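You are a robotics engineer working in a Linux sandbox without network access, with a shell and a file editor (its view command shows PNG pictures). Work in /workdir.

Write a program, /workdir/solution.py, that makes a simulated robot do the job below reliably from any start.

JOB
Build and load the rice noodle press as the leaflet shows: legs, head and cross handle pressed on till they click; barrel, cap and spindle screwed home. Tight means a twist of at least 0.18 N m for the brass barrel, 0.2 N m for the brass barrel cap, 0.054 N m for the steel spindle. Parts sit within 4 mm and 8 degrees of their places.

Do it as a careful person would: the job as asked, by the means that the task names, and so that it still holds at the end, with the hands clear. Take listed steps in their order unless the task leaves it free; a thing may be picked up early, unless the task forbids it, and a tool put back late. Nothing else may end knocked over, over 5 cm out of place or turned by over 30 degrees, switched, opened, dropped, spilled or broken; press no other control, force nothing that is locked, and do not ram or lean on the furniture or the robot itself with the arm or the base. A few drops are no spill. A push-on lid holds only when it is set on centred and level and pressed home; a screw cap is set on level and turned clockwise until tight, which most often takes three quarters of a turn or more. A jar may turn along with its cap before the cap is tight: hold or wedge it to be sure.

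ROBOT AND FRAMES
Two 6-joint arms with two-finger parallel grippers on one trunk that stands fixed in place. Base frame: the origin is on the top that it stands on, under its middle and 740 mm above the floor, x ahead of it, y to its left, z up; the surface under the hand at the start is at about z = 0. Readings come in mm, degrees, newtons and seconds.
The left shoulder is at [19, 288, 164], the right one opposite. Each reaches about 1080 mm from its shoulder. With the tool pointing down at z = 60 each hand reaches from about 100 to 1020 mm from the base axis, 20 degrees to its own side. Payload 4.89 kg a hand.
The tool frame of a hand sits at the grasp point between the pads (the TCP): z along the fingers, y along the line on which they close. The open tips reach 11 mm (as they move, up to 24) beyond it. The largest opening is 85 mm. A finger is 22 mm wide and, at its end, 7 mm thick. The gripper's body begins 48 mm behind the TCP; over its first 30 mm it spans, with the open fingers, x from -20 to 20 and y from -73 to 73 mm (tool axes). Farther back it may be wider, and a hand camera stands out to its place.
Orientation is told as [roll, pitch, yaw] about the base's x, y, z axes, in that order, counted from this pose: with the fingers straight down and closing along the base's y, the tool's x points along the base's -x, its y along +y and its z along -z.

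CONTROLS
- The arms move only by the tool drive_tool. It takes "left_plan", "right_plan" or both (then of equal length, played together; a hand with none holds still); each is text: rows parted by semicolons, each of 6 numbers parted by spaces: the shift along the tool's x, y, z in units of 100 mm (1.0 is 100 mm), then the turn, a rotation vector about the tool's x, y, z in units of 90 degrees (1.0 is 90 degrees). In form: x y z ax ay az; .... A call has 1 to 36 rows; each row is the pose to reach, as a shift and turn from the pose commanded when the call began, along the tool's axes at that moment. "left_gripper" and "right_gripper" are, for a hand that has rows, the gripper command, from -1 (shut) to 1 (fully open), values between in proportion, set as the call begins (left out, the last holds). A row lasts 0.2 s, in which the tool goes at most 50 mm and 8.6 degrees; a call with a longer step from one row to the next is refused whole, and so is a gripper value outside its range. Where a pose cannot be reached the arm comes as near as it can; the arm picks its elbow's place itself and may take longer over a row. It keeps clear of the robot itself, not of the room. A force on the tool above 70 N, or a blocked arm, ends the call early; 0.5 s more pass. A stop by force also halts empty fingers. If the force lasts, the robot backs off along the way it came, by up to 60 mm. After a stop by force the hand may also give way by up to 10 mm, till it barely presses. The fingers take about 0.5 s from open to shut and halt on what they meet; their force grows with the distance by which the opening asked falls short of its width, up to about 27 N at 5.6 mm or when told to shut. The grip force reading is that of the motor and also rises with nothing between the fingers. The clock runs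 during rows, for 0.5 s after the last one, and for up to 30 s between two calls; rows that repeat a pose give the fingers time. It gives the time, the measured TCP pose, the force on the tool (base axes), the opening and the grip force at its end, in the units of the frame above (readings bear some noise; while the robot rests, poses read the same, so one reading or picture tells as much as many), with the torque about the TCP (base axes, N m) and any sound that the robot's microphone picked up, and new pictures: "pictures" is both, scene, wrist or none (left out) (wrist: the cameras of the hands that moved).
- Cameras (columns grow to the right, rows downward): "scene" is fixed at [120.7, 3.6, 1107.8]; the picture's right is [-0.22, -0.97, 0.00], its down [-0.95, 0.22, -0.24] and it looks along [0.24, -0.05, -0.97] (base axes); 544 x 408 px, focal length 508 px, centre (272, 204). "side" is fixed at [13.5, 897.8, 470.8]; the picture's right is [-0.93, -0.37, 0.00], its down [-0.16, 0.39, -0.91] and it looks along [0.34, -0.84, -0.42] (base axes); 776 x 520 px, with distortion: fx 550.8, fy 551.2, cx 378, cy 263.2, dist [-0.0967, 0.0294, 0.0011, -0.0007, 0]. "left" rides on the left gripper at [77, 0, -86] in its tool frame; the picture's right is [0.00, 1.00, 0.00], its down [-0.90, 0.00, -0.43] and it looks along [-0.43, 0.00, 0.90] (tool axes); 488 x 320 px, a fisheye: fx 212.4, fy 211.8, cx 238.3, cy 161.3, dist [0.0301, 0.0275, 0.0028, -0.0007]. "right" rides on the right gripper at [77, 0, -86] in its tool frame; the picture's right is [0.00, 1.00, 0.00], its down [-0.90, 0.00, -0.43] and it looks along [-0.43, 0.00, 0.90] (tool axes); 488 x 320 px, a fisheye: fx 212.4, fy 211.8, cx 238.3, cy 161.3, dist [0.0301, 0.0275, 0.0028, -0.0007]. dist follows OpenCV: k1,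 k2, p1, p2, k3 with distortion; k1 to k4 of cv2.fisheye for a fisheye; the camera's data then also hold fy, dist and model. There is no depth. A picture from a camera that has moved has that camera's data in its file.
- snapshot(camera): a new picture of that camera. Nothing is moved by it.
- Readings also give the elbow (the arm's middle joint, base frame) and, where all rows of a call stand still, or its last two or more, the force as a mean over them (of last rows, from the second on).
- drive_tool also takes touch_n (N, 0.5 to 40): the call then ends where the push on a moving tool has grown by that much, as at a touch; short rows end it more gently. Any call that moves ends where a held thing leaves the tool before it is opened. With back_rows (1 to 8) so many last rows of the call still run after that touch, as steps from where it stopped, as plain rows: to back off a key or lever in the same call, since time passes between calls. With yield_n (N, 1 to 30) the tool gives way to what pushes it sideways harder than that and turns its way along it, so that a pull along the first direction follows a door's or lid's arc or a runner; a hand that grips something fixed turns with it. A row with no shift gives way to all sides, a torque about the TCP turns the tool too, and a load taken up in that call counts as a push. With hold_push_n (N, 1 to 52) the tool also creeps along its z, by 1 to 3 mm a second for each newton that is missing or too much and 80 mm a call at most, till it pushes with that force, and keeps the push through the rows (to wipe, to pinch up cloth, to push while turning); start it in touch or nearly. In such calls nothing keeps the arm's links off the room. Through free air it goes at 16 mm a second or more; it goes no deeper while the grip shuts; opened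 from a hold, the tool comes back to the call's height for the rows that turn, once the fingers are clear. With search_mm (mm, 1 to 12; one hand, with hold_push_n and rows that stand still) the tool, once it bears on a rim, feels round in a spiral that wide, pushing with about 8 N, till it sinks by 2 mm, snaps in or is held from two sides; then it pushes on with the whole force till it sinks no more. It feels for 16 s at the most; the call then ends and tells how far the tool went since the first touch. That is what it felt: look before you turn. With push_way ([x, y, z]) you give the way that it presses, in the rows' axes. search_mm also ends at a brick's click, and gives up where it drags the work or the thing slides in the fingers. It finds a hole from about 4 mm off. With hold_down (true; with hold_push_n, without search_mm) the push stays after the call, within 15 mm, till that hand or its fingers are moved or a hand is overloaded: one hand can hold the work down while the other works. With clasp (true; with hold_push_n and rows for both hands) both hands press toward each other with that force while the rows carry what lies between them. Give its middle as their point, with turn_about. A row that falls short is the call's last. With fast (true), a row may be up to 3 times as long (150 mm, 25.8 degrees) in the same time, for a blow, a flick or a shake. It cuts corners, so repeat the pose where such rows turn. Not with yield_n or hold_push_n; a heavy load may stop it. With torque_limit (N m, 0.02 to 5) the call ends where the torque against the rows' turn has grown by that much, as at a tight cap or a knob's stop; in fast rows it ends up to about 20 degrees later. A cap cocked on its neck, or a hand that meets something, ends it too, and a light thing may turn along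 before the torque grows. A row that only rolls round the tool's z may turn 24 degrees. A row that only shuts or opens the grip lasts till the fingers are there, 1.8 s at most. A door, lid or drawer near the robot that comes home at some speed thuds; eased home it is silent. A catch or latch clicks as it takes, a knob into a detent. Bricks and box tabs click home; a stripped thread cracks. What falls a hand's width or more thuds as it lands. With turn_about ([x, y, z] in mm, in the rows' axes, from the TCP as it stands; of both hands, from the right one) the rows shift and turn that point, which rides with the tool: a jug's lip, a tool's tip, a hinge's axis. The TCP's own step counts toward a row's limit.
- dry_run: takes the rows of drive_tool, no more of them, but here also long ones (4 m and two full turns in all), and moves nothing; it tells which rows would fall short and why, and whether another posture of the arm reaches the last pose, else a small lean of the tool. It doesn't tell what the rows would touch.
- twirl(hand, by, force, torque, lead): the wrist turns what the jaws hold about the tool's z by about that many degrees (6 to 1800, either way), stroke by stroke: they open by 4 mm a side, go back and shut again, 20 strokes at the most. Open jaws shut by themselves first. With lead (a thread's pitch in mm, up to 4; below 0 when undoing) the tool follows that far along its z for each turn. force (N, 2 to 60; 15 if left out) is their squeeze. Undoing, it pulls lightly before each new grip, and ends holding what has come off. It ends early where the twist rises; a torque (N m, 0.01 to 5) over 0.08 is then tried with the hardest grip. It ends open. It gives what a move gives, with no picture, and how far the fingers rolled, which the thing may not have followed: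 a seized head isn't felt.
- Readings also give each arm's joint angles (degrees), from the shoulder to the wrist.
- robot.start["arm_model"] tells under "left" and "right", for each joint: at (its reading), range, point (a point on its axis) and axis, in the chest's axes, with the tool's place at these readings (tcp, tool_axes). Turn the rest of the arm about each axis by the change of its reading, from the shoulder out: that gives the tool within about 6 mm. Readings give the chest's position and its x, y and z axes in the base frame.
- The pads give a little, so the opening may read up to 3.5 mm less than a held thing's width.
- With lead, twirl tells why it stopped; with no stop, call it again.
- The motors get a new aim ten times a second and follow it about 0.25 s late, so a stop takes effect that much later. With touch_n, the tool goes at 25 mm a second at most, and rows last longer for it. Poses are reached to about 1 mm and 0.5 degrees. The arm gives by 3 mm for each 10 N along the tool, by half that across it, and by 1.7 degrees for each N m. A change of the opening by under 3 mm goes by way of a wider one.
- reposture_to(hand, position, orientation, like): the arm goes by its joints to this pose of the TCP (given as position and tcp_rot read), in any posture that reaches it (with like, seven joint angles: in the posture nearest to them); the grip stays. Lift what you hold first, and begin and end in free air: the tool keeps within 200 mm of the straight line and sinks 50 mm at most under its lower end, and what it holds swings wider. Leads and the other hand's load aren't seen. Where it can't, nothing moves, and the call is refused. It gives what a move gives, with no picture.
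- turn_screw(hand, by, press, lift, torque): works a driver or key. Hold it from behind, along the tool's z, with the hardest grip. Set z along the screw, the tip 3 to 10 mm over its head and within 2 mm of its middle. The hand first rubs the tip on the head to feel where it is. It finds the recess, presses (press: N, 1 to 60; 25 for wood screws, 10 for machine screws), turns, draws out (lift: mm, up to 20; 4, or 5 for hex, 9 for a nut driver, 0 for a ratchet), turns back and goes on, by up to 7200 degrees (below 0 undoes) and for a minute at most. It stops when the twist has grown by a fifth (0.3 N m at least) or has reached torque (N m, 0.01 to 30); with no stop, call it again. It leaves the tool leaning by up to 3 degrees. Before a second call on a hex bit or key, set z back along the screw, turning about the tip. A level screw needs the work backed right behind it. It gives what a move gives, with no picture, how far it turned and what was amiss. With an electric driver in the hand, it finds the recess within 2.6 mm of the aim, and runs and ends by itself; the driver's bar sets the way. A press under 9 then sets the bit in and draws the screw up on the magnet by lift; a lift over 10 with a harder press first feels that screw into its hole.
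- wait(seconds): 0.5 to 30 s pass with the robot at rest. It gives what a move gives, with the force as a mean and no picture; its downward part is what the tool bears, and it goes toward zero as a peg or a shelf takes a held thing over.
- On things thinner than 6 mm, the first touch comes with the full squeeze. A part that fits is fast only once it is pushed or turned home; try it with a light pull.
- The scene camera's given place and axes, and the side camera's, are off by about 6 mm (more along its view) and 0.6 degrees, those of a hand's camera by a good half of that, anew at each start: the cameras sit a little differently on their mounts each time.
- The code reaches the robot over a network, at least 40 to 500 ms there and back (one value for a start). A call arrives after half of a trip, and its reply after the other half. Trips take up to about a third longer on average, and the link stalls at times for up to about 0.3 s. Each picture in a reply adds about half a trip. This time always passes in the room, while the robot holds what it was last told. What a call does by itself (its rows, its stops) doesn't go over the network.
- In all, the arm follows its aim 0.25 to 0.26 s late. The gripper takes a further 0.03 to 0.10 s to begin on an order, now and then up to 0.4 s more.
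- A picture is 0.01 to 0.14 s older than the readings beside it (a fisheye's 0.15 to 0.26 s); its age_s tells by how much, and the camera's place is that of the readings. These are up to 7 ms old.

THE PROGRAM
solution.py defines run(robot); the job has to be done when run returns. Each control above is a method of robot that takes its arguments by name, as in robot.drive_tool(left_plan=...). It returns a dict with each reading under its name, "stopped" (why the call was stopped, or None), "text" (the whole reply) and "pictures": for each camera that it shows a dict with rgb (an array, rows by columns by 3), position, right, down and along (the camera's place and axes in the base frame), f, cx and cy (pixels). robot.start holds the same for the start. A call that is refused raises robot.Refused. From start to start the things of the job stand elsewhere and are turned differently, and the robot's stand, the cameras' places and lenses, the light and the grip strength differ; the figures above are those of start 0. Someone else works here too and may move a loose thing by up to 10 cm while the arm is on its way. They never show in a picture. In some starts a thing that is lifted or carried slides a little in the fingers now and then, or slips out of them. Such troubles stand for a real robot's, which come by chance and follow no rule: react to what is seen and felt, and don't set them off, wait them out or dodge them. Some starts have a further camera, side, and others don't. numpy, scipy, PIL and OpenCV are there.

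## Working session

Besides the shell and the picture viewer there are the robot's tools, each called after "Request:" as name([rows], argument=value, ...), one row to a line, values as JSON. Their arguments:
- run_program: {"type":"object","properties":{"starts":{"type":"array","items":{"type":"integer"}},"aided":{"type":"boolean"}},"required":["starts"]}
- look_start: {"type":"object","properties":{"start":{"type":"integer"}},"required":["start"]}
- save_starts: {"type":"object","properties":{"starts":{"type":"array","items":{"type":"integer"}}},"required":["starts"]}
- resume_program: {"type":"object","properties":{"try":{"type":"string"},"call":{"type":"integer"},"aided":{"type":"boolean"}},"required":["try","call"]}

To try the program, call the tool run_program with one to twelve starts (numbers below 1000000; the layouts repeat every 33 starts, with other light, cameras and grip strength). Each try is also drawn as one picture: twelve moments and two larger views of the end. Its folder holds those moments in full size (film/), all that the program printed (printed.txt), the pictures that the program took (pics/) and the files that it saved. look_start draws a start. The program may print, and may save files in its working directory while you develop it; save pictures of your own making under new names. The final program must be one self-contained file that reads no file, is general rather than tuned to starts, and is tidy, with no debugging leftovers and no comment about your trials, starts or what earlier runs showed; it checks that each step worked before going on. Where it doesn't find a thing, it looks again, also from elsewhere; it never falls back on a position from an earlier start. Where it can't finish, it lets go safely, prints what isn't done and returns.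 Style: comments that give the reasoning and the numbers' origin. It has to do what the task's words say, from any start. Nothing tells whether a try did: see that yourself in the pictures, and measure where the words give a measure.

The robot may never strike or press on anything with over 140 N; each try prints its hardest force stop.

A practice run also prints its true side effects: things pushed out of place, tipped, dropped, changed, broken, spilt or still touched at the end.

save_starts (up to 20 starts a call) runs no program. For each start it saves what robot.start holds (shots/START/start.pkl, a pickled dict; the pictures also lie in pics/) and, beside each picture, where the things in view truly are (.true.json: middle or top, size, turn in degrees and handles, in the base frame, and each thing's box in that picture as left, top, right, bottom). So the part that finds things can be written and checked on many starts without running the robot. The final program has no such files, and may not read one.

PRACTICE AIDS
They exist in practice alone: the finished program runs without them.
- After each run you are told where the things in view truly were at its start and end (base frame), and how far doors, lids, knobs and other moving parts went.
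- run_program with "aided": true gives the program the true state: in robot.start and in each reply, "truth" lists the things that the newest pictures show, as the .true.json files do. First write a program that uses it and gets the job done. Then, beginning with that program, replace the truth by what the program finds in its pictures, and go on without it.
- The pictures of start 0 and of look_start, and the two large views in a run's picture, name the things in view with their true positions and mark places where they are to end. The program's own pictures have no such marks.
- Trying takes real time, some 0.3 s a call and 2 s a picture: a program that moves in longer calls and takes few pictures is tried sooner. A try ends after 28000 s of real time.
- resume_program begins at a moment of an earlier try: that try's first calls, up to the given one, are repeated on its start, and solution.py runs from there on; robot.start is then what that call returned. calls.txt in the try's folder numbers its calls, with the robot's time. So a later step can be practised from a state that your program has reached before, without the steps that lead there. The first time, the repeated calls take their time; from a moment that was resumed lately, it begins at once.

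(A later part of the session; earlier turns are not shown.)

View /workdir/runs/035_start46/film.png

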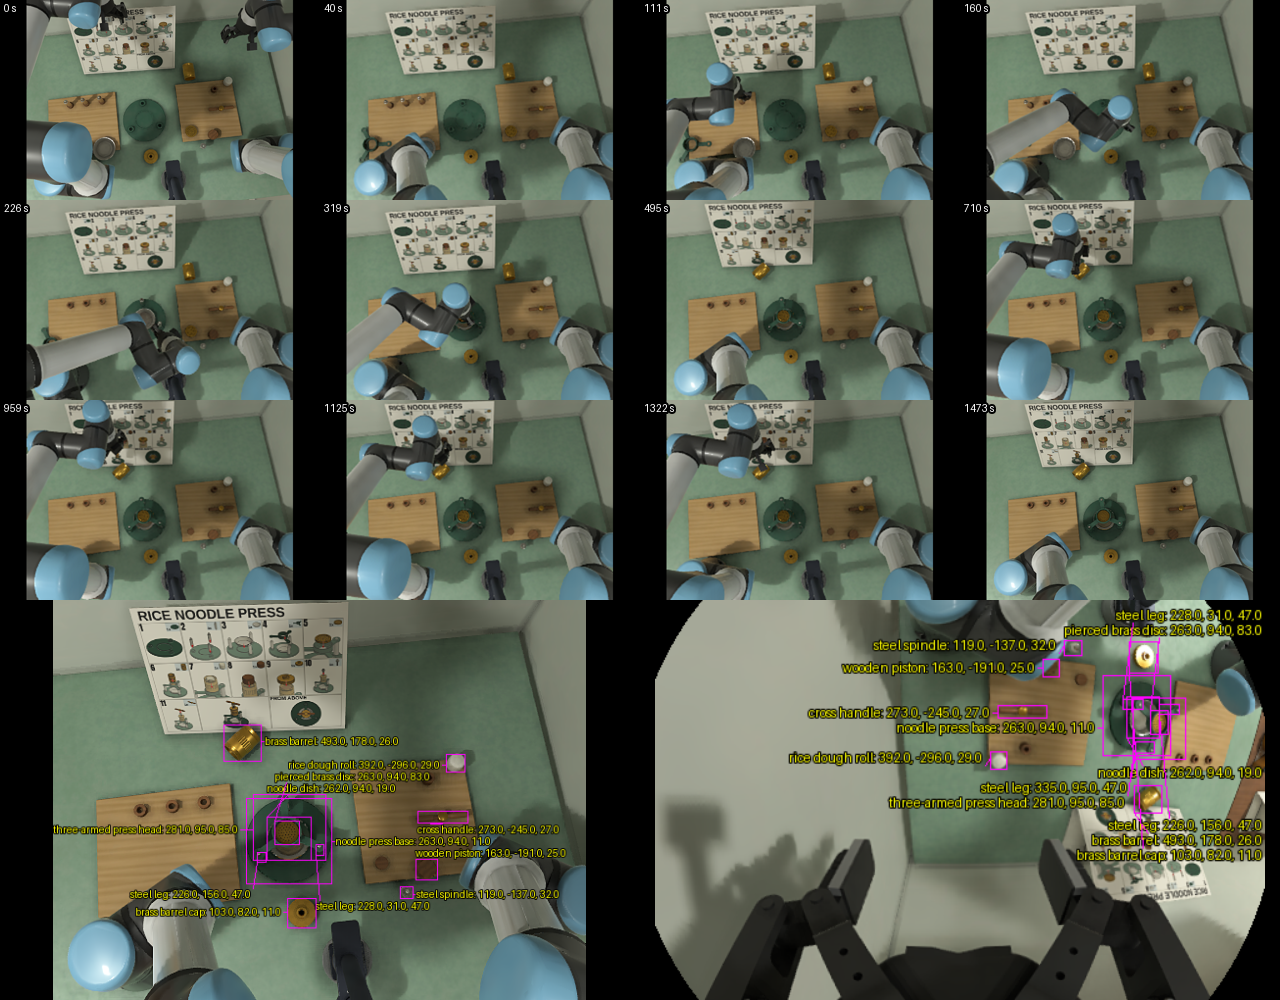

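```bash
cd /workdir; cat src/s5_planning.py; grep -n "press\|DONE" runs/035_start47/notes.txt | tail -45 | cut -c1-120; echo; grep -n "press\|DONE" runs/035_start63/notes.txt | tail -75 | cut -c1-120
```

```text
# ---------------------------------------------------------------------------------- planning

# width: between the pads. holds: heights on the part for the grip's middle, each with how far the
# tips reach past it. seat: the foot's height in the finished press; rim: where it first could
# touch its mate. symmetry: the turns that leave it in its place (15 stands for any).
Part = namedtuple("Part", "width holds seat rim mate symmetry")
BAR_HOLDS, BAR_WIDTH = ((30, 4), (-30, 4)), 13.2  # along the handle's bar, should it lie on its side
PARTS = {
    "leg": Part(17.0, ((50, 14), (42, 6), (42, 3)), 11.0, 21.0, "base", 15),
    "dish": Part(0.0, ((14, 5), (15.5, 4)), 10.0, 13.0, "base", 15),
    "head": Part(60.4, ((17, 6),), 73.0, 80.0, "base", 120),
    "disc": Part(50.0, ((4, 2.7),), 80.0, 96.0, "head", 15),
    "barrel": Part(50.3, ((54, 10), (42, 8), (34, 4), (26, 8)), 86.0, 96.0, "head", 15),
    "dough": Part(36.4, ((26, 5), (21, 4), (17, 3)), 86.0, 154.0, "barrel", 15),
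    "piston": Part(40.4, ((20, 6), (17, 4), (13, 3)), 120.0, 154.0, "barrel", 15),
    "cap": Part(59.8, ((8, 5), (9.5, 3.5), (11.3, 2.5)), 145.5, 154.0, "barrel", 15),
    "spindle": Part(22.8, ((47, 6), (47, 3.5)), 147.0, 167.5, "cap", 15),
    "handle": Part(22.0, ((9, 6), *BAR_HOLDS), 201.0, 211.0, "spindle", 60),
}
# pitch in mm; turns from where it begins to where it is home; tight: the job's figure in N m;
# squeeze: by how many mm the fingers are told to shut past the part. At 4.8 N for each mm they
# slip at about twice the job's figure, which spares the thread.
Thread = namedtuple("Thread", "pitch turns tight squeeze")
THREADS = {"barrel": Thread(2.0, 3, 0.18, 4.5), "cap": Thread(2.0, 3, 0.2, 8.0),
           "spindle": Thread(5.0, 4, 0.054, 3.7)}
REVERSIBLE = ("disc", "dough", "piston")  # alike at both ends
CLICKERS = ("leg", "head", "handle")
SUNK = ("disc", "dough", "piston")  # their seats lie deeper in the press than the fingers can go
DISH_WALL = 34.0  # its slope from the upright; it is too wide for the hand and is pinched there
GAPE, HOVER, SHOVE, FIRST_STROKE = 16.0, 70.0, 45.0, 72.0

Grasp = namedtuple("Grasp", "hold azimuth tilt flip")
Plan = namedtuple("Plan", "arm grasp place cost")


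def grasp_pose(kind, grasp):
    """The tool's pose in the part's frame: closing square to the axis, tilted about that line."""
    height, bite = grasp.hold
    frame = turn(grasp.azimuth * Z) @ shift(0, 0, height)
    if grasp.hold in BAR_HOLDS:
        frame = shift(0, 0, 9) @ turn(90 * Y) @ frame
    if kind == "dish":
        frame = frame @ shift(0, 33.5 + height * np.tan(np.radians(DISH_WALL)), 0) @ turn(-DISH_WALL * X)
    return frame @ turn(grasp.tilt * Y) @ DOWN @ turn(grasp.flip * Z) \
        @ shift(0, 0, bite - tip_reach(PARTS[kind].width))


def let_go_height(kind, tool):
    """How high the part's foot is when it is let go in the press; tool is in the part's frame."""
    part = PARTS[kind]
    if kind in SUNK:
        hand = hand_spheres(part.width)
        return part.rim + 1 - (apply(tool, hand[:, :3])[:, 2] - hand[:, 3]).min()
    return part.seat + (THREADS[kind].pitch * THREADS[kind].turns if kind in THREADS else 0)


def ways_cost(arm, ways, opening, skip=(), margin=2.0):
    """A cost for each list of tool poses: infinite if one is out of reach or touches something,
    and growing as the hand comes near things, the room or the joints' ends."""
    costs, solved = np.full(len(ways), np.inf), {}
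    for k, way in enumerate(ways):
        rows = list(itertools.takewhile(lambda row: row is not None,
                                        (solve_arm(arm.side, pose) for pose in way)))
        if len(rows) == len(way) and np.abs(np.diff(rows, axis=0)).max(initial=0) < 60:
            solved[k] = rows
    if solved:
        rows = np.array(list(solved.values()))
        slack, things, _ = (value.reshape(rows.shape[:2]).min(1) for value in arm.clearance(
            rows.reshape(-1, 6), opening, skip, planning=True))
        ends = np.minimum(rows - JOINT_LOW, JOINT_HIGH - rows).min((1, 2))
        cost = 4 * np.maximum(0, margin + 5 - things) + np.maximum(0, 12 - slack) \
            + 2 * np.maximum(0, 8 - ends) + 0.02 * np.abs(rows[:, 0, 5])
        costs[list(solved)] = np.where((slack > 1) & (things > margin), cost, np.inf)
    return costs


def pick_costs(arm, name, tools):
    """Coming down open round the part, shutting, and lifting it."""
    width = PARTS[arm.room.things[name].kind].width
    costs = ways_cost(arm, [[tool @ shift(0, 0, -back) for back in (0, 15, 35, HOVER)]
                            for tool in tools], width + GAPE)
    if name == "head":  # the fingers must not meet a spoke as they shut
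        costs[np.isinf(ways_cost(arm, [[tool] for tool in tools], width + 6))] = np.inf
    free = np.flatnonzero(np.isfinite(costs))
    lifts = [[shift(0, 0, up) @ tools[k] for up in (0, 40, 90)] for k in free]
    costs[free] = np.maximum(costs[free], ways_cost(arm, lifts, width, (name,), 1.5))
    return costs


def place_costs(arm, name, places, tool, in_press):
    """Coming down on the places with the part, opening and backing off."""
    kind, ways = arm.room.things[name].kind, []
    for place in places:
        down = shift(0, 0, let_go_height(kind, tool) - PARTS[kind].seat if in_press else 0) @ place
        above = 50 + (PARTS[kind].rim - down[2, 3] if in_press else 0)
        ways.append([shift(0, 0, max(above, 45)) @ down @ tool, down @ tool])
        if in_press and kind == "spindle":  # only its thread holds it up, so it is started at once
            ways[-1] += [down @ turn(-share * FIRST_STROKE * Z) @ tool for share in (0.5, 1)]
        ways[-1].append(ways[-1][-1] @ shift(0, 0, -45))
    return ways_cost(arm, ways, PARTS[kind].width + 10, (name,), -1 if kind in SUNK else 0.5)


def plan_move(arms, name, places, in_press, shunned=()):
    """The cheapest arm and grasp that take the part from where it is to one of the places."""
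    thing = arms[0].room.things[name]
    kind, part, best, known = thing.kind, PARTS[thing.kind], Plan(None, None, None, np.inf), {}
    options = []
    for arm, hold, tilt, flip in itertools.product(
            arms, part.holds, range(-135, 136, 15), (0, 180) if kind == "dish" else (0,)):
        reach = np.linalg.norm(thing.centre - SHOULDER * MIRROR[arm.side])
        cost = 60 + abs(abs(tilt) - 90) if hold in BAR_HOLDS else abs(tilt) + 8 * part.holds.index(hold)
        cost += max(0, reach - 450) / 15
        options.append((cost + 40 * shunned.count((arm.side, tilt)), arm, hold, tilt, flip))
    for cost, arm, hold, tilt, flip in sorted(options, key=lambda option: option[0]):
        if cost >= best.cost:
            break
        grasps = [Grasp(hold, azimuth, tilt, flip)
                  for azimuth in range(0, 360, 180 if kind == "handle" and hold not in BAR_HOLDS else 15)]
        if in_press and (abs(tilt) > 90 or kind in SUNK and part.rim + (4 if kind == "disc" else -4)
                         < let_go_height(kind, grasp_pose(kind, grasps[0]))):
            continue
        tools = [thing.pose @ grasp_pose(kind, grasp) for grasp in grasps]
        picks = cost + pick_costs(arm, name, tools)
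        picks += [0.2 * angle_between(tool[:3, 2], -Z) for tool in tools]
        for k in np.argsort(picks):
            if picks[k] >= best.cost:
                break
            tool = grasp_pose(kind, grasps[k])
            keys = [(arm.side, hold, *np.rint(4 * (place @ tool)[:3].ravel())) for place in places]
            new = [j for j, key in enumerate(keys) if key not in known]
            known.update(zip([keys[j] for j in new],
                             place_costs(arm, name, [places[j] for j in new], tool, in_press)))
            totals = [picks[k] + known[key] + 0.02 * turn_between(tools[k], place @ tool)
                      for key, place in zip(keys, places)]
            if min(totals) < best.cost:
                best = Plan(arm, grasps[k], places[np.argmin(totals)], min(totals))
    return best


def handy_spot(thing):
    """The nearest point of the line along which both hands can lean any way."""
    return np.array([360, np.clip(thing.centre[1], -220, 220), 0])


def free_spots(room, name):
    """Level places on the table or a board with room for the part and the hand, handiest first."""
    thing = room.things[name]
    spots = np.array(list(itertools.product(range(240, 500, 20), range(-400, 401, 20), (0.0, 12.0))))
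    ring = np.vstack([0 * Z, heading(np.arange(0, 360, 30))])
    size = np.hypot(*thing.high[:2]) * 0.8 if tilt_of(thing.pose) < 45 else thing.radius
    under = (spots[:, None] + (size + 8) * ring).reshape(-1, 1, 3)
    level = np.abs(room.thing_distance(under + 6 * Z, np.zeros(1), (name,)) - 6) < 1
    around = spots[:, None] + np.vstack([(size + 32) * ring, size / 2 * ring])
    roomy = (room.thing_distance(around + 22 * Z, np.zeros(1), (name,)) > 9) \
        & (room.fixed_distance(around + 22 * Z).min(1) > 30)
    spots = spots[level.reshape(len(spots), -1).all(1) & roomy]
    return spots[np.argsort(np.linalg.norm(spots - handy_spot(thing), axis=1))]


def handier_places(room, name):
    """Lists of poses for a part on free spots, the best first: upright; for one that lay on its
    top, leaning so that it falls on its foot or its side as it is let go; and as it is now."""
    thing = room.things[name]
    postures = [([np.eye(4)], 0), ([thing.pose], 0)]  # each with the room left for a finger under it
    if tilt_of(thing.pose) > 120:
        postures[1:1] = [([turn(55 * Y) @ turn(spin * Z) for spin in range(0, 360, 60)], 0),
                         ([turn(100 * X), turn(-100 * X)], 50)]
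    for (poses, lift), spot in itertools.product(postures, free_spots(room, name)[:12:4]):
        parts = [Thing(thing.kind, pose) for pose in poses]
        rests = [shift(-part.centre * (X + Y) + (lift - lowest(part)) * Z) @ part.pose for part in parts]
        yield [shift(spot) @ turn(yaw * Z) @ rest for rest in rests
               for yaw in range(0, 360, 15 if len(poses) == 1 else 30)]


def pointing_poses(point, opening, lean):
    """Tool poses that have the finger tips at a point and lean by so much, any way."""
    return [shift(point) @ turn(lean * heading(way)) @ turn(yaw * Z) @ DOWN
            @ shift(0, 0, -tip_reach(opening))
            for way in range(0, 360, 30 if lean else 360) for yaw in range(0, 360, 30)]


def plan_shove(arms, name):
    """An arm and the tool's poses before and after its shut fingers have pushed a part to where
    there is more room round it."""
    room = arms[0].room
    thing, aims = room.things[name], []
    rims, floor = thing.surface(4.0), lowest(thing)
    rings = np.vstack([size * (thing.radius + 10) * heading(np.arange(0, 360, 30)) for size in (0.7, 1, 1.3)])
    for way in heading(np.arange(0, 360, 20)):
        track = rims + np.arange(15, SHOVE + 1, 15)[:, None, None] * way + 4 * Z
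        centre = thing.centre * (X + Y) + SHOVE * way
        if room.thing_distance(track, np.zeros(1), (name,)).min() > 1 \
                and room.fixed_distance(track[-1]).min() > 10 \
                and foot_distance(centre) > min(foot_distance(thing.centre), 250):
            around = centre + (floor + 6) * Z + rings
            roomy = (room.thing_distance(around[:, None], np.zeros(1), (name,)) > 5).mean()
            aims.append((np.linalg.norm(centre - handy_spot(thing)) - 500 * roomy, way))
    for _, way in sorted(aims, key=lambda aim: aim[0]):
        behind = thing.centre * (X + Y) + way * (((rims - thing.centre) @ way).min() - 15)
        for lean, up, arm in itertools.product((0, 20, 40), (4, 9, 14), arms):
            starts = pointing_poses(behind + (floor + up) * Z, 0, lean)
            ends = [shift((SHOVE + 8) * way) @ start for start in starts]
            costs = ways_cost(arm, [[start, start @ shift(0, 0, -HOVER)] for start in starts], 0) \
                + ways_cost(arm, [[start, end, end @ shift(0, 0, -50)]
                                  for start, end in zip(starts, ends)], 0, (name,), 1.5)
            if np.isfinite(costs).any() and floor + up < rims[:, 2].max() - 1:
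                return arm, starts[costs.argmin()], ends[costs.argmin()]
    raise Trouble(f"the {name} can't be got at where it is")
73:[331|712] press [353.  21.  82.] 7  -> 2
74:[336|729] press [256. -22.  81.] 7  -> 2
75:[340|741] press [256.  64.  81.] 7  -> 2
76:[345|760] press [331.  21.  81.] 7  -> 2
84:[375|825] press [245.  83.  82.] 4.5  -> 2
85:[379|835] press [246. -42.  82.] 4.5  -> 2
86:[383|845] press [353.  21.  82.] 4.5  -> 2
87:[387|856] press [256. -22.  81.] 4.5  -> 2
88:[391|868] press [256.  64.  81.] 4.5  -> 2
89:[396|886] press [331.  21.  81.] 4.5  -> 2
90:[400|896] press [245.  83.  82.] 7  -> 2
91:[404|906] press [246. -42.  82.] 7 +- -> 2
92:[408|916] press [353.  21.  82.] 7  -> 2
93:[413|932] press [256. -22.  81.] 7  -> 2
94:[417|945] press [256.  64.  81.] 7  -> 2
95:[422|964] press [331.  21.  81.] 7  -> 2
104:[503|1116] press [245.  83.  82.] 4.5 + -> 1
105:[507|1126] press [245. -42.  82.] 4.5 +++ -> 4
113:[586|1252] press [245.  83.  83.] 4.5  -> 1
114:[590|1262] press [245. -42.  82.] 4.5 +- -> 1
115:[594|1273] press [353.  21.  83.] 4.5  -> 1
116:[598|1283] press [256. -23.  81.] 4.5  -> 1
117:[602|1294] press [256.  64.  81.] 4.5  -> 1
118:[606|1306] press [331.  21.  81.] 4.5  -> 1
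119:[610|1317] press [245.  83.  83.] 7  -> 1
120:[614|1327] press [245. -42.  82.] 7  -> 1
121:[618|1338] press [353.  21.  83.] 7 +- -> 1
122:[622|1349] press [256. -23.  81.] 7  -> 1
123:[626|1360] press [256.  64.  81.] 7  -> 1
124:[630|1372] press [331.  21.  81.] 7  -> 1
131:[655|1418] press [245.  83.  83.] 4.5 +- -> 2
132:[659|1429] press [245. -42.  82.] 4.5  -> 2
133:[664|1447] press [353.  21.  83.] 4.5  -> 2
134:[668|1462] press [256. -23.  81.] 4.5  -> 2
135:[672|1474] press [256.  64.  81.] 4.5  -> 2
136:[676|1484] press [331.  21.  81.] 4.5  -> 2
137:[680|1494] press [281.  20. 216.] 4.5  -> 2
138:[684|1506] press [245.  83.  83.] 7  -> 2
139:[688|1518] press [245. -42.  82.] 7  -> 2
140:[692|1528] press [353.  21.  83.] 7 +- -> 2
141:[696|1541] press [256. -23.  81.] 7  -> 2
142:[700|1554] press [256.  64.  81.] 7  -> 2
143:[704|1567] press [331.  21.  81.] 7  -> 2
144:[708|1577] press [281.  20. 216.] 7  -> 2
145:[708|1577] DONE clicked 2

58:[278|619] press [263.  -9.  81.] 4.5  -> 3
59:[282|632] press [263.  78.  81.] 4.5  -> 3
60:[286|642] press [360.  34.  82.] 7  -> 3
61:[290|653] press [252.  97.  82.] 7 + -> 4
82:[397|873] press [360.  34.  83.] 4.5  -> 0
83:[401|884] press [252.  97.  82.] 4.5 +++ -> 3
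84:[405|896] press [252. -28.  82.] 4.5  -> 3
85:[410|914] press [338.  34.  81.] 4.5  -> 3
86:[414|926] press [263.  -9.  81.] 4.5  -> 3
87:[418|939] press [263.  78.  81.] 4.5  -> 3
88:[422|951] press [360.  34.  83.] 7  -> 3
89:[426|963] press [252.  97.  82.] 7 + -> 4
97:[515|1124] press [360.  34.  83.] 4.5  -> 3
98:[519|1136] press [252.  97.  82.] 4.5  -> 3
99:[523|1146] press [252. -28.  82.] 4.5  -> 3
100:[527|1160] press [338.  34.  81.] 4.5 + -> 4
107:[547|1205] press [360.  34.  83.] 4.5 + -> 4
108:[551|1218] press [252.  97.  82.] 4.5 ---+ -> 2
109:[555|1230] press [252. -28.  82.] 4.5  -> 2
110:[559|1243] press [338.  34.  81.] 4.5 + -> 3
111:[563|1258] press [263.  -9.  81.] 4.5  -> 3
112:[567|1272] press [263.  78.  81.] 4.5  -> 3
113:[571|1283] press [287.  34. 216.] 4.5  -> 3
114:[575|1293] press [360.  34.  83.] 7  -> 3
115:[579|1306] press [252.  97.  82.] 7  -> 3
116:[583|1319] press [252. -28.  82.] 7 - -> 2
117:[587|1333] press [338.  34.  81.] 7  -> 2
118:[591|1348] press [263.  -9.  81.] 7  -> 2
119:[595|1361] press [263.  78.  81.] 7  -> 2
120:[599|1372] press [287.  34. 216.] 7  -> 2
121:[603|1383] press [360.  34.  83.] 4.5  -> 2
122:[607|1395] press [252.  97.  82.] 4.5 - -> 1
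123:[611|1406] press [252. -28.  82.] 4.5 + -> 2
124:[615|1419] press [338.  34.  81.] 4.5  -> 2
125:[619|1435] press [263.  -9.  81.] 4.5  -> 2
126:[623|1448] press [263.  78.  81.] 4.5  -> 2
127:[627|1459] press [287.  34. 216.] 4.5  -> 2
128:[631|1470] press [360.  34.  83.] 7  -> 2
129:[635|1483] press [252.  97.  82.] 7 + -> 3
130:[639|1496] press [252. -28.  82.] 7  -> 3
131:[643|1510] press [338.  34.  81.] 7  -> 3
132:[647|1523] press [263.  -9.  81.] 7  -> 3
133:[651|1537] press [263.  78.  81.] 7  -> 3
134:[655|1549] press [287.  34. 216.] 7  -> 3
135:[659|1559] press [360.  34.  83.] 4.5  -> 3
136:[663|1573] press [252.  97.  82.] 4.5 - -> 2
137:[667|1585] press [252. -28.  82.] 4.5 - -> 1
138:[671|1597] press [338.  34.  81.] 4.5  -> 1
139:[675|1613] press [263.  -9.  81.] 4.5  -> 1
140:[679|1627] press [263.  78.  81.] 4.5  -> 1
141:[683|1638] press [287.  34. 216.] 4.5  -> 1
142:[687|1649] press [360.  34.  83.] 7  -> 1
143:[691|1662] press [252.  97.  82.] 7 + -> 2
144:[695|1675] press [252. -28.  82.] 7 + -> 3
145:[699|1687] press [338.  34.  81.] 7  -> 3
146:[703|1702] press [263.  -9.  81.] 7  -> 3
147:[707|1717] press [263.  78.  81.] 7  -> 3
148:[711|1728] press [287.  34. 216.] 7  -> 3
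149:[715|1738] press [360.  34.  83.] 4.5  -> 3
150:[719|1752] press [252.  97.  82.] 4.5 - -> 2
151:[723|1764] press [252. -28.  82.] 4.5  -> 2
152:[727|1778] press [338.  34.  81.] 4.5  -> 2
153:[731|1794] press [263.  -9.  81.] 4.5  -> 2
154:[735|1807] press [263.  78.  81.] 4.5  -> 2
155:[739|1819] press [287.  34. 216.] 4.5  -> 2
156:[743|1830] press [360.  34.  83.] 7  -> 2
157:[747|1844] press [252.  97.  82.] 7 +- -> 2
158:[751|1856] press [252. -28.  82.] 7  -> 2
159:[755|1870] press [338.  34.  81.] 7  -> 2
160:[759|1884] press [263.  -9.  81.] 7  -> 2
161:[763|1899] press [263.  78.  81.] 7  -> 2
162:[767|1910] press [287.  34. 216.] 7  -> 2
163:[771|1921] press [360.  34.  83.] 4.5  -> 2
164:[775|1935] press [252.  97.  82.] 4.5 + -> 3
165:[775|1935] DONE clicked 3
```

```bash
cd /workdir; grep "heard" runs/035_start47/log.txt | grep -v "^\*" | sed -E 's/^(#[0-9]+ t=[0-9.]+).*(heard[^]]*).*/\1 \2/' | cut -c1-150 | head -70; sed -n 1,75p runs/035_start47/notes.txt | grep -v "as_seen\|confirm" | cut -c1-150
```

```text
#53 t=128.9 heard: snap'
#71 t=160.9 heard: snap'
#90 t=194.2 heard: snap'
#126 t=260.7 heard: pop, pop, snap', "stopped in row 8 (left hand): the force on the tool changed by as much as was asked; the commanded pose now lies
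#132 t=271.9 heard: snap', "stopped in row 9 (left hand): the force on the tool changed by as much as was asked; the commanded pose now lies on the ro
#136 t=281.1 heard: snap', "stopped in row 9 (left hand): the force on the tool changed by as much as was asked; the commanded pose now lies on the ro
#175 t=352.3 heard: pop', "stopped in row 6 (right hand): the force on the tool changed by as much as was asked; the commanded pose now lies on the ro
#176 t=355.0 heard: pop, pop'
#184 t=372.2 heard: snap, snap'
#185 t=374.5 heard: pop, pop, pop'
#186 t=376.0 heard: snap, snap'
#190 t=381.5 heard: snap'
#191 t=383.7 heard: pop, pop'
#192 t=384.8 heard: snap'
#195 t=389.5 heard: snap, pop, pop'
#196 t=391.9 heard: pop'
#197 t=393.0 heard: snap, snap'
#202 t=399.2 heard: snap'
#203 t=401.6 heard: snap'
#216 t=421.8 heard: pop, pop, pop, pop'
#217 t=423.0 heard: snap, snap'
#223 t=431.4 heard: pop'
#231 t=444.9 heard: snap', "stopped in row 5 (right hand): the force on the tool changed by as much as was asked; the commanded pose now lies on the r
#403 t=903.9 heard: snap', "stopped in row 10 (left hand): the force on the tool changed by as much as was asked; the commanded pose now lies on the r
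#404 t=906.2 heard: pop'
#444 t=1018.1 heard: pop, pop', "stopped in row 6 (right hand): the force on the tool changed by as much as was asked; the commanded pose now lies on 
#446 t=1022.1 heard: snap'
#453 t=1037.6 heard: snap'
#454 t=1040.0 heard: pop, pop'
#455 t=1041.5 heard: snap'
#458 t=1046.5 heard: snap'
#459 t=1048.8 heard: snap'
#464 t=1056.2 heard: pop, pop'
#470 t=1065.3 heard: snap, snap'
#471 t=1067.6 heard: pop, pop, pop'
#472 t=1069.6 heard: snap, snap'
#477 t=1076.6 heard: pop, pop, snap'
#478 t=1078.9 heard: pop'
#479 t=1080.0 heard: snap'
#484 t=1086.3 heard: snap, snap'
#485 t=1088.5 heard: pop, pop, pop'
#502 t=1114.1 heard: snap', "stopped in row 7 (right hand): the force on the tool changed by as much as was asked; the commanded pose now lies on the 
#506 t=1124.1 heard: snap, snap, snap', "stopped in row 9 (right hand): the force on the tool changed by as much as was asked; the commanded pose now 
#523 t=1153.2 heard: pop, pop', "stopped in row 5 (right hand): the force on the tool changed by as much as was asked; the commanded pose now lies on 
#524 t=1155.9 heard: snap'
#531 t=1166.0 heard: pop, pop'
#532 t=1167.1 heard: snap'
#536 t=1173.8 heard: pop, pop'
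#537 t=1174.8 heard: snap, snap, snap'
#540 t=1179.3 heard: pop, pop'
#541 t=1181.5 heard: snap'
#545 t=1187.0 heard: snap'
#552 t=1196.6 heard: pop, pop'
#553 t=1198.9 heard: snap, pop'
#554 t=1200.4 heard: snap'
#557 t=1206.0 heard: pop, pop'
#558 t=1207.5 heard: snap, snap, snap'
#562 t=1214.2 heard: pop, pop'
#563 t=1215.7 heard: snap, snap'
#568 t=1222.3 heard: pop'
#569 t=1224.5 heard: pop, pop, snap'
#589 t=1260.0 heard: snap', "stopped in row 9 (right hand): the force on the tool changed by as much as was asked; the commanded pose now lies on the 
#590 t=1262.3 heard: pop'
#617 t=1336.2 heard: snap', "stopped in row 9 (right hand): the force on the tool changed by as much as was asked; the commanded pose now lies on the 
#618 t=1338.5 heard: pop'
#648 t=1401.6 heard: snap', "stopped in row 11 (right hand): the force on the tool changed by as much as was asked; the commanded pose now lies on the
#654 t=1415.2 heard: snap', "stopped in row 11 (right hand): the force on the tool changed by as much as was asked; the commanded pose now lies on the
#655 t=1417.5 heard: pop'
#691 t=1526.0 heard: snap', "stopped in row 10 (left hand): the force on the tool changed by as much as was asked; the commanded pose now lies on the 
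#692 t=1528.3 heard: pop'
[36|69] survey -570.0 600.0 doubted set() [array([2.1, 1.9, 3.6, 0.4, 0. , 0. ]), array([ 0.6, -3.5, -2.4, -0.2, -0. , -0.4])] leaflet [599. -43. 132.
[36|69] PLAN leg 1 left ((50, 14), 345, 0, 0) 1 
[48|120] load 0.41  d [-0.9  0.  -0.2] [ 0.1 -0.   0. ] err[ 0.3  0.1 -0.4] tilt 0/0
[53|129] lower True calls 1 xyz [0.1 0.1 0.1] clicked 1
[56|133] seated leg 1 err[-0.3  0.3 -0.3] tilt 0/0 calls 1 clicked 1
[56|133] PLAN leg 2 left ((50, 14), 0, 0, 0) 1 
[65|151] load 0.44  d [-0.2  0.2 -0.1] [0.1 0.4 0. ] err[ 0.8  0.1 -0.6] tilt 1/1
[71|161] lower True calls 1 xyz [ 0.1 -0.1 -0.4] clicked 2
[74|165] seated leg 2 err[ 0.  -0.2 -0.3] tilt 0/0 calls 1 clicked 2
[74|165] PLAN leg 3 left ((50, 14), 0, 0, 0) 1 
[84|184] load 0.59  d [-0.7  0.2 -0.1] [ 0.2 -0.3  0. ] err[ 0.5  0.2 -0.7] tilt 0/1
[90|194] lower True calls 1 xyz [ 0.3 -0.1  1. ] clicked 3
[93|198] seated leg 3 err[ 0.2  0.3 -1. ] tilt 0/0 calls 1 clicked 3
[93|198] PLAN dish left ((15.5, 4), 135, 0, 180) 21 
[103|219] load 0.78  d [-0.4  0.6 -0.4] [-0.9  0.3  0.7] err[ 2.4  0.6 -0.3] tilt 1/2
[106|226] lower True calls 1 xyz [ 0.9 -0.8  0.6] clicked 3
[111|232] seated dish err[ 0.7  0.2 -0.4] tilt 0/0 calls 3 clicked 3
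[111|232] PLAN head left ((17, 6), 345, 15, 0) 21 
[120|251] load 0.61  d [-0.9  0.3 -0.1] [-0.2 -0.1 -0.1] err[ 0.4 -0.  -0.4] tilt 0/0
[126|261] lower True calls 1 xyz [ 0.3  0.1 -0. ] clicked 2
[129|264] seated head err[-0.2 -0.2 -1.3] tilt 0/0 calls 1 clicked 2
[133|274] press [246.  83.  82.] 4.5 + -> 3
[137|283] press [246. -41.  82.] 4.5 + -> 4
[137|283] PLAN disc right ((4, 2.7), 45, 0, 0) 0 
[150|310] load 1.15  d [-1.4 -0.1 -0.1] [-0.1  1.1  0. ] err[0.6 0.8 0.4] tilt 1/0
[156|320] lower True calls 1 xyz [ 0.7  0.7 16.3] clicked 4
[159|324] seated disc err[-0.5  1.  -0.8] tilt 0/0 calls 1 clicked 4
[159|324] PLAN barrel right ((54, 10), 30, 15, 0) 19 
[169|343] load 0.63  d [-0.9 -0.  -0.1] [-0.  -0.2 -0. ] err[0.4 0.2 0.7] tilt 0/0
[175|352] lower True calls 1 xyz [0.9 0.4 7.4] clicked 3
[227|438] screwed barrel twists [0.03, -0.01, 0.0, 0.02, 0.04, 0.19, 0.71] clicked 1
[228|438] seated barrel err[ 0.4  1.1 -0.7] tilt 0/0 calls 1 clicked 1
[232|447] press [245.  83.  82.] 4.5 + -> 2
[236|457] press [245. -41.  82.] 4.5  -> 2
[240|468] press [353.  21.  82.] 4.5  -> 2
[244|478] press [256. -22.  81.] 4.5  -> 2
[248|489] press [256.  64.  81.] 4.5  -> 2
[253|507] press [331.  21.  81.] 4.5  -> 2
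[257|518] press [245.  83.  82.] 7  -> 2
[261|528] press [245. -41.  82.] 7  -> 2
[265|538] press [353.  21.  82.] 7  -> 2
[270|556] press [256. -22.  81.] 7  -> 2
[274|568] press [256.  64.  81.] 7  -> 2
[279|587] press [331.  21.  81.] 7  -> 2
[279|587] PLAN dough left ((26, 5), 285, 0, 0) 22 
[289|607] load 1.13  d [-0.7  0.1  0.1] [-0.1 -0.1 -0. ] err[ 0.5  0.1 -0.1] tilt 0/0
[292|615] lower True calls 1 xyz [-0.5  1.5 47.7] clicked 2
[295|618] seated dough err[ 0.2 -1.  -0.7] tilt 0/0 calls 1 clicked 2
[299|628] press [245.  83.  82.] 4.5  -> 2
[303|638] press [245. -41.  82.] 4.5  -> 2
[307|649] press [353.  21.  82.] 4.5  -> 2
[311|660] press [256. -22.  81.] 4.5  -> 2
[315|671] press [256.  64.  81.] 4.5  -> 2
[319|682] press [331.  21.  81.] 4.5  -> 2
[323|692] press [245.  83.  82.] 7  -> 2
[327|703] press [245. -41.  82.] 7  -> 2
[331|712] press [353.  21.  82.] 7  -> 2
[336|729] press [256. -22.  81.] 7  -> 2
[340|741] press [256.  64.  81.] 7  -> 2
```

```bash
cd /workdir; cat src/s4_motion.py
```

```text
# ---------------------------------------------------------------------------------- the room

# The camera mast between the arms, as capsules: foot, plate, pole.
MAST = [((0, 0, 0), (0, 0, 40), 52), ((-85, 0, 100), (52, 0, 100), 32),
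        ((0, 0, 105), (-180, 0, 850), 20)]
BACK_WALL, SHELF_FRONT, SHELF_UNDER = 730.0, 400.0, 650.0
LEAFLET_TOP = 265.0
SAFE_HEIGHT = 95.0  # over the tallest loose part: the legs in their holders reach 86


class Room:
    """What the arms have to keep clear of. Until they are seen, walls and leaflet count as near."""

    def __init__(self):
        self.right_edge, self.left_edge = -520.0, 620.0
        self.things = {}

    def fixed_distance(self, points):
        x, y, z = np.moveaxis(points, -1, 0)
        # A wall stands just behind the table's right edge; on the left lies another's work.
        distance = np.minimum(y - self.right_edge + 10, BACK_WALL - x)
        distance = np.minimum(distance, np.maximum(self.left_edge + 70 - y,
                                                   z - np.where(x > 440, LEAFLET_TOP, 130)))
        distance = np.minimum(distance, np.maximum(SHELF_FRONT - x, SHELF_UNDER - z))
        for start, end, radius in MAST:
            mast = capsule_distance(points, np.array(start, float), np.array(end, float), radius)
            distance = np.minimum(distance, mast - 8)
        leaflet = self.things.get("leaflet")
        pose, half_width = (leaflet.pose, 210) if leaflet else (shift(460, 0, 0), 400)
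        x, y, z = np.moveaxis(apply(inverse(pose), points), -1, 0)
        slope = np.radians(LEAFLET_SLOPE)
        easel = np.maximum(np.maximum(z * np.cos(slope) - x * np.sin(slope), z - LEAFLET_TOP),
                           np.abs(y) - half_width)
        return np.minimum(distance, easel + 8)

    def thing_distance(self, points, radii, skip=()):
        """How far each row of spheres stays from the table and the things on it."""
        distance = points[..., 2] - radii
        for name, thing in self.things.items():
            near = np.linalg.norm(points - thing.centre, axis=-1) < thing.radius + radii + 40
            if name not in skip and name != "leaflet" and near.any():
                sizes = np.broadcast_to(radii, near.shape)[near]
                distance[near] = np.minimum(distance[near],
                                            thing.distance(points[near], sizes + 30) - sizes)
        return distance.min(1)


# ---------------------------------------------------------------------------------- moving

ROW_MM, ROW_DEGREES, ROWS = 45.0, 8.0, 36  # just under what one row and one call may hold
CAMERA_PLACE = np.array([77.0, 0.0, -86.0])  # in the tool frame
SIGHT = np.array([-0.36, 0.0, 0.933])  # a line of sight well clear of the fingers
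# The controller halts the hand some way off the robot; by dry_run, these margins to the foot,
# column, shoulder, upper arm and forearm, and to the other arm, keep out of that zone.
OWN_MARGINS, OTHER_MARGIN = {0: 28, 1: 37, 2: 27, 3: 35, 5: 15}, 37
PARK = solve_arm("right", tool_pose([290, -400, 540]))  # high, and short of the shelf


class Arm:
    """One arm: its readings, its commanded pose and moves that keep clear of the room."""

    def __init__(self, robot, side, room, readings):
        self.robot, self.side, self.room, self.readings = robot, side, room, readings
        self.other = None
        self.camera = Camera()
        self.aim = self.pose
        self.load = None  # the name of the part in the fingers
        self.hold, self.width = np.eye(4), 0.0  # its pose in the tool frame, and between the pads
        self.random = np.random.default_rng(0)

    def read(self, name):
        return self.readings[f"{self.side}_{name}"]

    @property
    def pose(self):
        return tool_pose(self.read("position"), *self.read("tcp_rot"))

    @property
    def joints(self):
        return np.delete(self.read("joint angles"), 2)  # the third reading is no joint

    @property
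    def opening(self):
        return float(np.clip(self.read("grip_width"), 0, FULL_OPEN))

    @property
    def parked(self):
        return np.abs(self.joints - PARK)[:5].max() < 3

    @property
    def downward(self):
        return [round(float(v), 4) for v in -self.aim[2, :3]]

    def twist(self, worth):
        """The torque that holds back a clockwise turn. One reading is off by 0.03 N m, so one that
        is worth knowing is taken three times."""
        twists = [self.read("torque")[2]]
        while len(twists) < 3 and np.mean(twists) > max(worth, 0.06):
            twists.append(self.call("wait", seconds=0.5)[f"{self.side}_torque"][2])
        return np.mean(twists)

    def call(self, control, **arguments):
        """Calls a control and keeps its readings. Joints snap as they take and pop as they give,
        so the sounds tell how many of them hold: "clicked"."""
        try:
            reply = getattr(self.robot, control)(**arguments)
        except self.robot.Refused as refusal:
            raise Blocked(f"a call is refused ({refusal})") from refusal
        self.readings.update(reply)
        heard = " ".join(line for line in reply["text"].splitlines() if line.startswith("heard"))
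        for sound in re.findall("snap|pop", heard):
            self.readings["clicked"] = max(0, self.readings["clicked"] + (1 if sound == "snap" else -1))
        if self.load:
            self.room.things[self.load].pose = self.pose @ self.hold
        return reply

    def look(self):
        picture = self.call("snapshot", camera=self.side)["pictures"][self.side]
        spheres = []
        for arm in (self, self.other):
            hand = hand_spheres(arm.opening) + (0, 0, 0, 1.5)
            hand = hand[hand[:, 0] < 50] if arm is self else hand
            centres, radii = link_spheres(chain(arm.side, arm.joints)[1][:6 if arm is self else 9])
            spheres += [np.c_[apply(arm.pose, hand[:, :3]), hand[:, 3]], np.c_[centres[0], radii]]
        return View(picture, self.camera, np.vstack(spheres))

    def look_from(self, pose):
        """A view from the pose, or from as near to it as the arm gets."""
        with contextlib.suppress(Blocked):
            self.travel(pose, None if self.load else FULL_OPEN)
        return self.look()

    def clearance(self, joints, opening=None, skip=(), planning=False):
        """For each row of joints: the slack left over the margins to robot and room, the
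        distance to the things, and the height. Plans count on the other arm being parked."""
        tool, links = chain(self.side, joints)
        hand = hand_spheres(self.opening if opening is None else opening)
        if self.load and not planning:
            load = Thing(self.room.things[self.load].kind, self.hold).surface(14.0)
            hand = np.vstack([hand, np.c_[load, np.ones(len(load))]])
        centres, radii = link_spheres(links[2:])
        carried = np.einsum("nij,kj->nki", tool[:, :3, :3], hand[:, :3]) + tool[:, None, :3, 3]
        centres, radii = np.concatenate([centres, carried], 1), np.r_[radii, hand[:, 3]]
        slack = (self.room.fixed_distance(centres) - radii).min(1) - 12
        for link, margin in OWN_MARGINS.items():
            start, end, radius = links[link]
            count = len(hand) + 5 * (link < 5)  # with the last wrist housing, which ends the links
            apart = capsule_distance(centres[:, -count:], start[:, None], end[:, None], radius)
            slack = np.minimum(slack, (apart - radii[-count:]).min(1) - margin)
        tool, others = chain(self.other.side, PARK if planning else self.other.joints)
        others = [(a[0], b[0], r) for a, b, r in others]
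        others.append((apply(tool[0], (0, 0, -80)), apply(tool[0], (0, 0, -30)), 95))
        for start, end, radius in others:
            apart = capsule_distance(centres, start, end, radius) - radii
            slack = np.minimum(slack, apart.min(1) - OTHER_MARGIN)
        # The larger a sphere, the rougher it stands for the real shape.
        things = self.room.thing_distance(centres, 1.15 * radii - 0.5, (self.load, *skip))
        return slack, things, (centres[..., 2] - radii).min(1)

    def route(self, goal, opening):
        """Joint angles along a free way to the goal: the shortest through a net of random poses,
        whose links are checked only as they are needed."""
        start = self.joints
        slack, things, height = self.clearance(np.array([start, goal]), opening)
        least = (min(0, slack.min()) - 1, min(25, 0.8 * things.min() - 1),
                 min(SAFE_HEIGHT, height.min() - 2))

        def between(a, b, step):
            return np.linspace(a, b, int(np.abs(b - a).max() / step) + 2)

        def clear(rows):
            return np.all([v >= b for v, b in zip(self.clearance(rows, opening), least)], 0)

        def free(a, b):
            return all(clear(between(a, b, step)).all() for step in (12, 2))

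        if free(start, goal):
            return between(start, goal, 0.5)
        ends = chain(self.side, np.array([start, goal]))[0]
        vias = [solve_arm(self.side, shift(0, 0, up) @ end @ shift(0, 0, -back))
                for end in ends for up, back in ((40, 0), (100, 0), (0, 50), (50, 50), (-150, 0))]
        for k in range(300):
            place = blend(*ends, self.random.uniform())[:3, 3] + 50 * Z
            place = place if k % 2 else (300, place[1], 260)  # the middle of the free room
            vias.append(solve_arm(self.side, tool_pose(place + self.random.normal(0, 70, 3),
                                                       *self.random.normal(0, 14, 2))))
            if vias[-1] is not None:
                vias[-1][5] = start[5] + (goal[5] - start[5]) * self.random.uniform()
        vias = np.array([start] + [via for via in vias if via is not None])
        nodes = np.vstack([start, goal, vias[1:][clear(vias)[1:]][:90]])
        # Long links are seldom free, so they count for more; each corner costs a little too.
        lengths = np.linalg.norm((nodes[:, None] - nodes) * (1, 1, 1, 0.6, 0.6, 0.3), axis=-1)
        lengths, checked = lengths + lengths ** 2 / 200 + 6, set()
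        for _ in range(500):
            before = csgraph.dijkstra(lengths, indices=1, return_predecessors=True)[1]
            if before[0] < 0:
                break
            way = [0]
            while way[-1] != 1:
                way.append(before[way[-1]])
            for a, b in zip(way, way[1:]):
                if (a, b) not in checked and not free(nodes[a], nodes[b]):
                    lengths[a, b] = lengths[b, a] = np.inf
                    break
                checked.add((a, b))
            else:
                return np.vstack([between(nodes[a], nodes[b], 0.5) for a, b in zip(way, way[1:])])
        raise Blocked(f"the {self.side} arm finds no free way")

    def drive(self, poses, opening=None, **options):
        """One call of drive_tool through the poses; keeps track of the commanded pose."""
        steps = [inverse(self.aim) @ pose for pose in poses]
        rows = [np.r_[step[:3, 3] / 100, turn_of(step) / 90] for step in steps]
        options[f"{self.side}_plan"] = "; ".join(" ".join(f"{v:.5f}" for v in r) for r in rows)
        if opening is not None:
            options[f"{self.side}_gripper"] = float(np.clip(opening / FULL_OPEN * 2 - 1, -1, 1))
        reply = self.call("drive_tool", **options)
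        astray = gap(self.pose, poses[-1]) > 7 + 0.3 * np.linalg.norm(self.read("contact_force")) \
            or turn_between(self.pose, poses[-1]) > 3 \
            or "out of reach" in reply["text"]
        reply["arrived"] = not (reply["stopped"] or astray)
        self.aim = poses[-1] if reply["arrived"] and "hold_push_n" not in options else self.pose
        if "left the tool" in reply["text"] and self.load:
            raise Slipped(f"the {self.load} has slipped out of the fingers")
        return reply

    def play(self, path, speed=1.0, rest=1, opening=None, **options):
        """Drives along a finely sampled path of poses, easing in and out."""
        steps = [max(gap(a, b) / ROW_MM, turn_between(a, b) / ROW_DEGREES)
                 for a, b in zip(path, path[1:])]
        done = np.r_[0, np.cumsum(steps)] + 1e-9 * np.arange(len(path))
        count = 1
        while True:
            k = np.arange(count)
            sizes = speed * np.minimum(1, np.minimum((k + 1) / 3, (count - k) / 4))
            if sizes.sum() >= done[-1]:
                break
            count += 1
        marks = np.interp(np.cumsum(sizes) / sizes.sum() * done[-1], done, np.arange(len(path)))
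        lows = np.minimum(marks.astype(int), len(path) - 2)
        poses = [blend(path[low], path[low + 1], mark - low) for low, mark in zip(lows, marks)]
        poses += poses[-1:] * rest
        while True:
            count = 1  # a call's rows are rotation vectors, so it turns by less than half a turn
            while count < min(ROWS, len(poses)) and turn_between(self.aim, poses[count]) < 170:
                count += 1
            reply = self.drive(poses[:count], opening, **options)
            poses, opening = poses[count:], None
            if not poses or not reply["arrived"]:
                return reply

    def line(self, goal, speed=1.0, **options):
        return self.play([self.aim, goal], speed, **options)

    def roll(self, angle, sink=0.0):
        """Turns the tool about its own z while it goes along it; such rows may turn 24 degrees."""
        calls = int(abs(angle) / 178) + 1
        for _ in range(calls):
            shares = np.linspace(0, 1 / calls, int(abs(angle) / calls / 22) + 2)[1:]
            reply = self.drive([self.aim @ shift(share * sink * Z) @ turn(share * angle * Z)
                                for share in shares])
        return reply

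    def go_to(self, joints, opening=None):
        """Goes to these joint angles through free air."""
        for _ in range(3):
            way = self.route(joints, self.opening if opening is None else max(opening, self.opening))
            path = [self.aim, *chain(self.side, way)[0][min(2, len(way) - 1):]]
            if self.play(path, rest=2, opening=opening)["arrived"]:
                return
        raise Blocked(f"the {self.side} arm is stopped on its way")

    def travel(self, goal, opening=None):
        """Goes to a pose through free air, once the other arm is parked."""
        joints = solve_arm(self.side, goal)
        if joints is None:
            raise Blocked(f"a pose is out of the {self.side} arm's reach")
        self.other.park()
        self.go_to(joints, opening)

    def park(self):
        if not self.parked:
            self.go_to(PARK)

    def settle(self, goal, within=0.6):
        """The joints stick by a few mm after a move; small nudges take that out. The height
        matters half as much as the rest."""
        for _ in range(3):
            miss = inverse(self.pose) @ goal
            off = np.linalg.norm((goal - self.pose)[:3, 3] * (1, 1, 0.5))
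            if off < within and np.linalg.norm(turn_of(miss)) < 0.6:
                break
            nudge = blend(np.eye(4), miss, 0.7)
            if np.linalg.norm(turn_of(miss)) < 0.45:
                nudge[:3, :3] = np.eye(3)
            self.line(self.aim @ nudge, 0.1, rest=0)

    def set_opening(self, opening):
        return self.drive([self.aim], opening)

    def back_off(self, distance=70.0):
        """Draws the hand back along its fingers, as far as that is free."""
        for share in (1, 0.7, 0.4):
            goal = self.aim @ shift(0, 0, -share * distance)
            joints = solve_arm(self.side, goal)
            if joints is not None and self.clearance(joints)[0][0] > -3:
                return self.line(goal, 0.4, rest=2)
        return self.line(shift(0, 0, 0.6 * distance) @ self.aim, 0.4, rest=2)

    def viewpoint(self, target, seen_from, distance, along):
        """The cost and the tool pose of a look at the target: along a given line, or else from a
        direction well apart from those in seen_from."""
        choices = []
        for yaw, pitch in itertools.product(range(0, 360, 20), (0, 15, 30, 45, -15, -30)):
            pose = tool_pose(np.zeros(3), 0, pitch, yaw)
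            sight = pose[:3, :3] @ SIGHT
            pose[:3, 3] = target - distance * sight - pose[:3, :3] @ CAMERA_PLACE
            pose[:3, 3] -= sight * max(0, (SAFE_HEIGHT + 30 - pose[2, 3]) / -sight[2])
            joints = solve_arm(self.side, pose)
            if joints is not None:
                apart = min((angle_between(sight, old) for old in seen_from), default=45)
                cost = 12 * angle_between(sight, along) if along is not None \
                    else 8 * max(0, 36 - apart) + 4 * max(0, angle_between(sight, -Z) - 35)
                choices.append((cost + np.abs(joints - self.joints).max() + abs(pitch), pose, joints))
        choices.sort(key=lambda choice: choice[0])
        for cost, pose, joints in choices:
            slack, things, _ = self.clearance(joints, FULL_OPEN, planning=True)
            sight = np.linspace(apply(pose, CAMERA_PLACE), target, 20)[:-3]
            links = chain(self.side, joints)[1][:4] + chain(self.other.side, PARK)[1]
            hidden = any(capsule_distance(sight, a[0], b[0], r).min() < 10 for a, b, r in links)
            if slack[0] > 8 and things[0] > 25 and not hidden \
                    and self.room.fixed_distance(sight).min() > 0 \
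                    and self.room.thing_distance(sight[None], np.zeros(1))[0] > 0:
                return cost + 60 * (not self.other.parked), pose
        return np.inf, None
```

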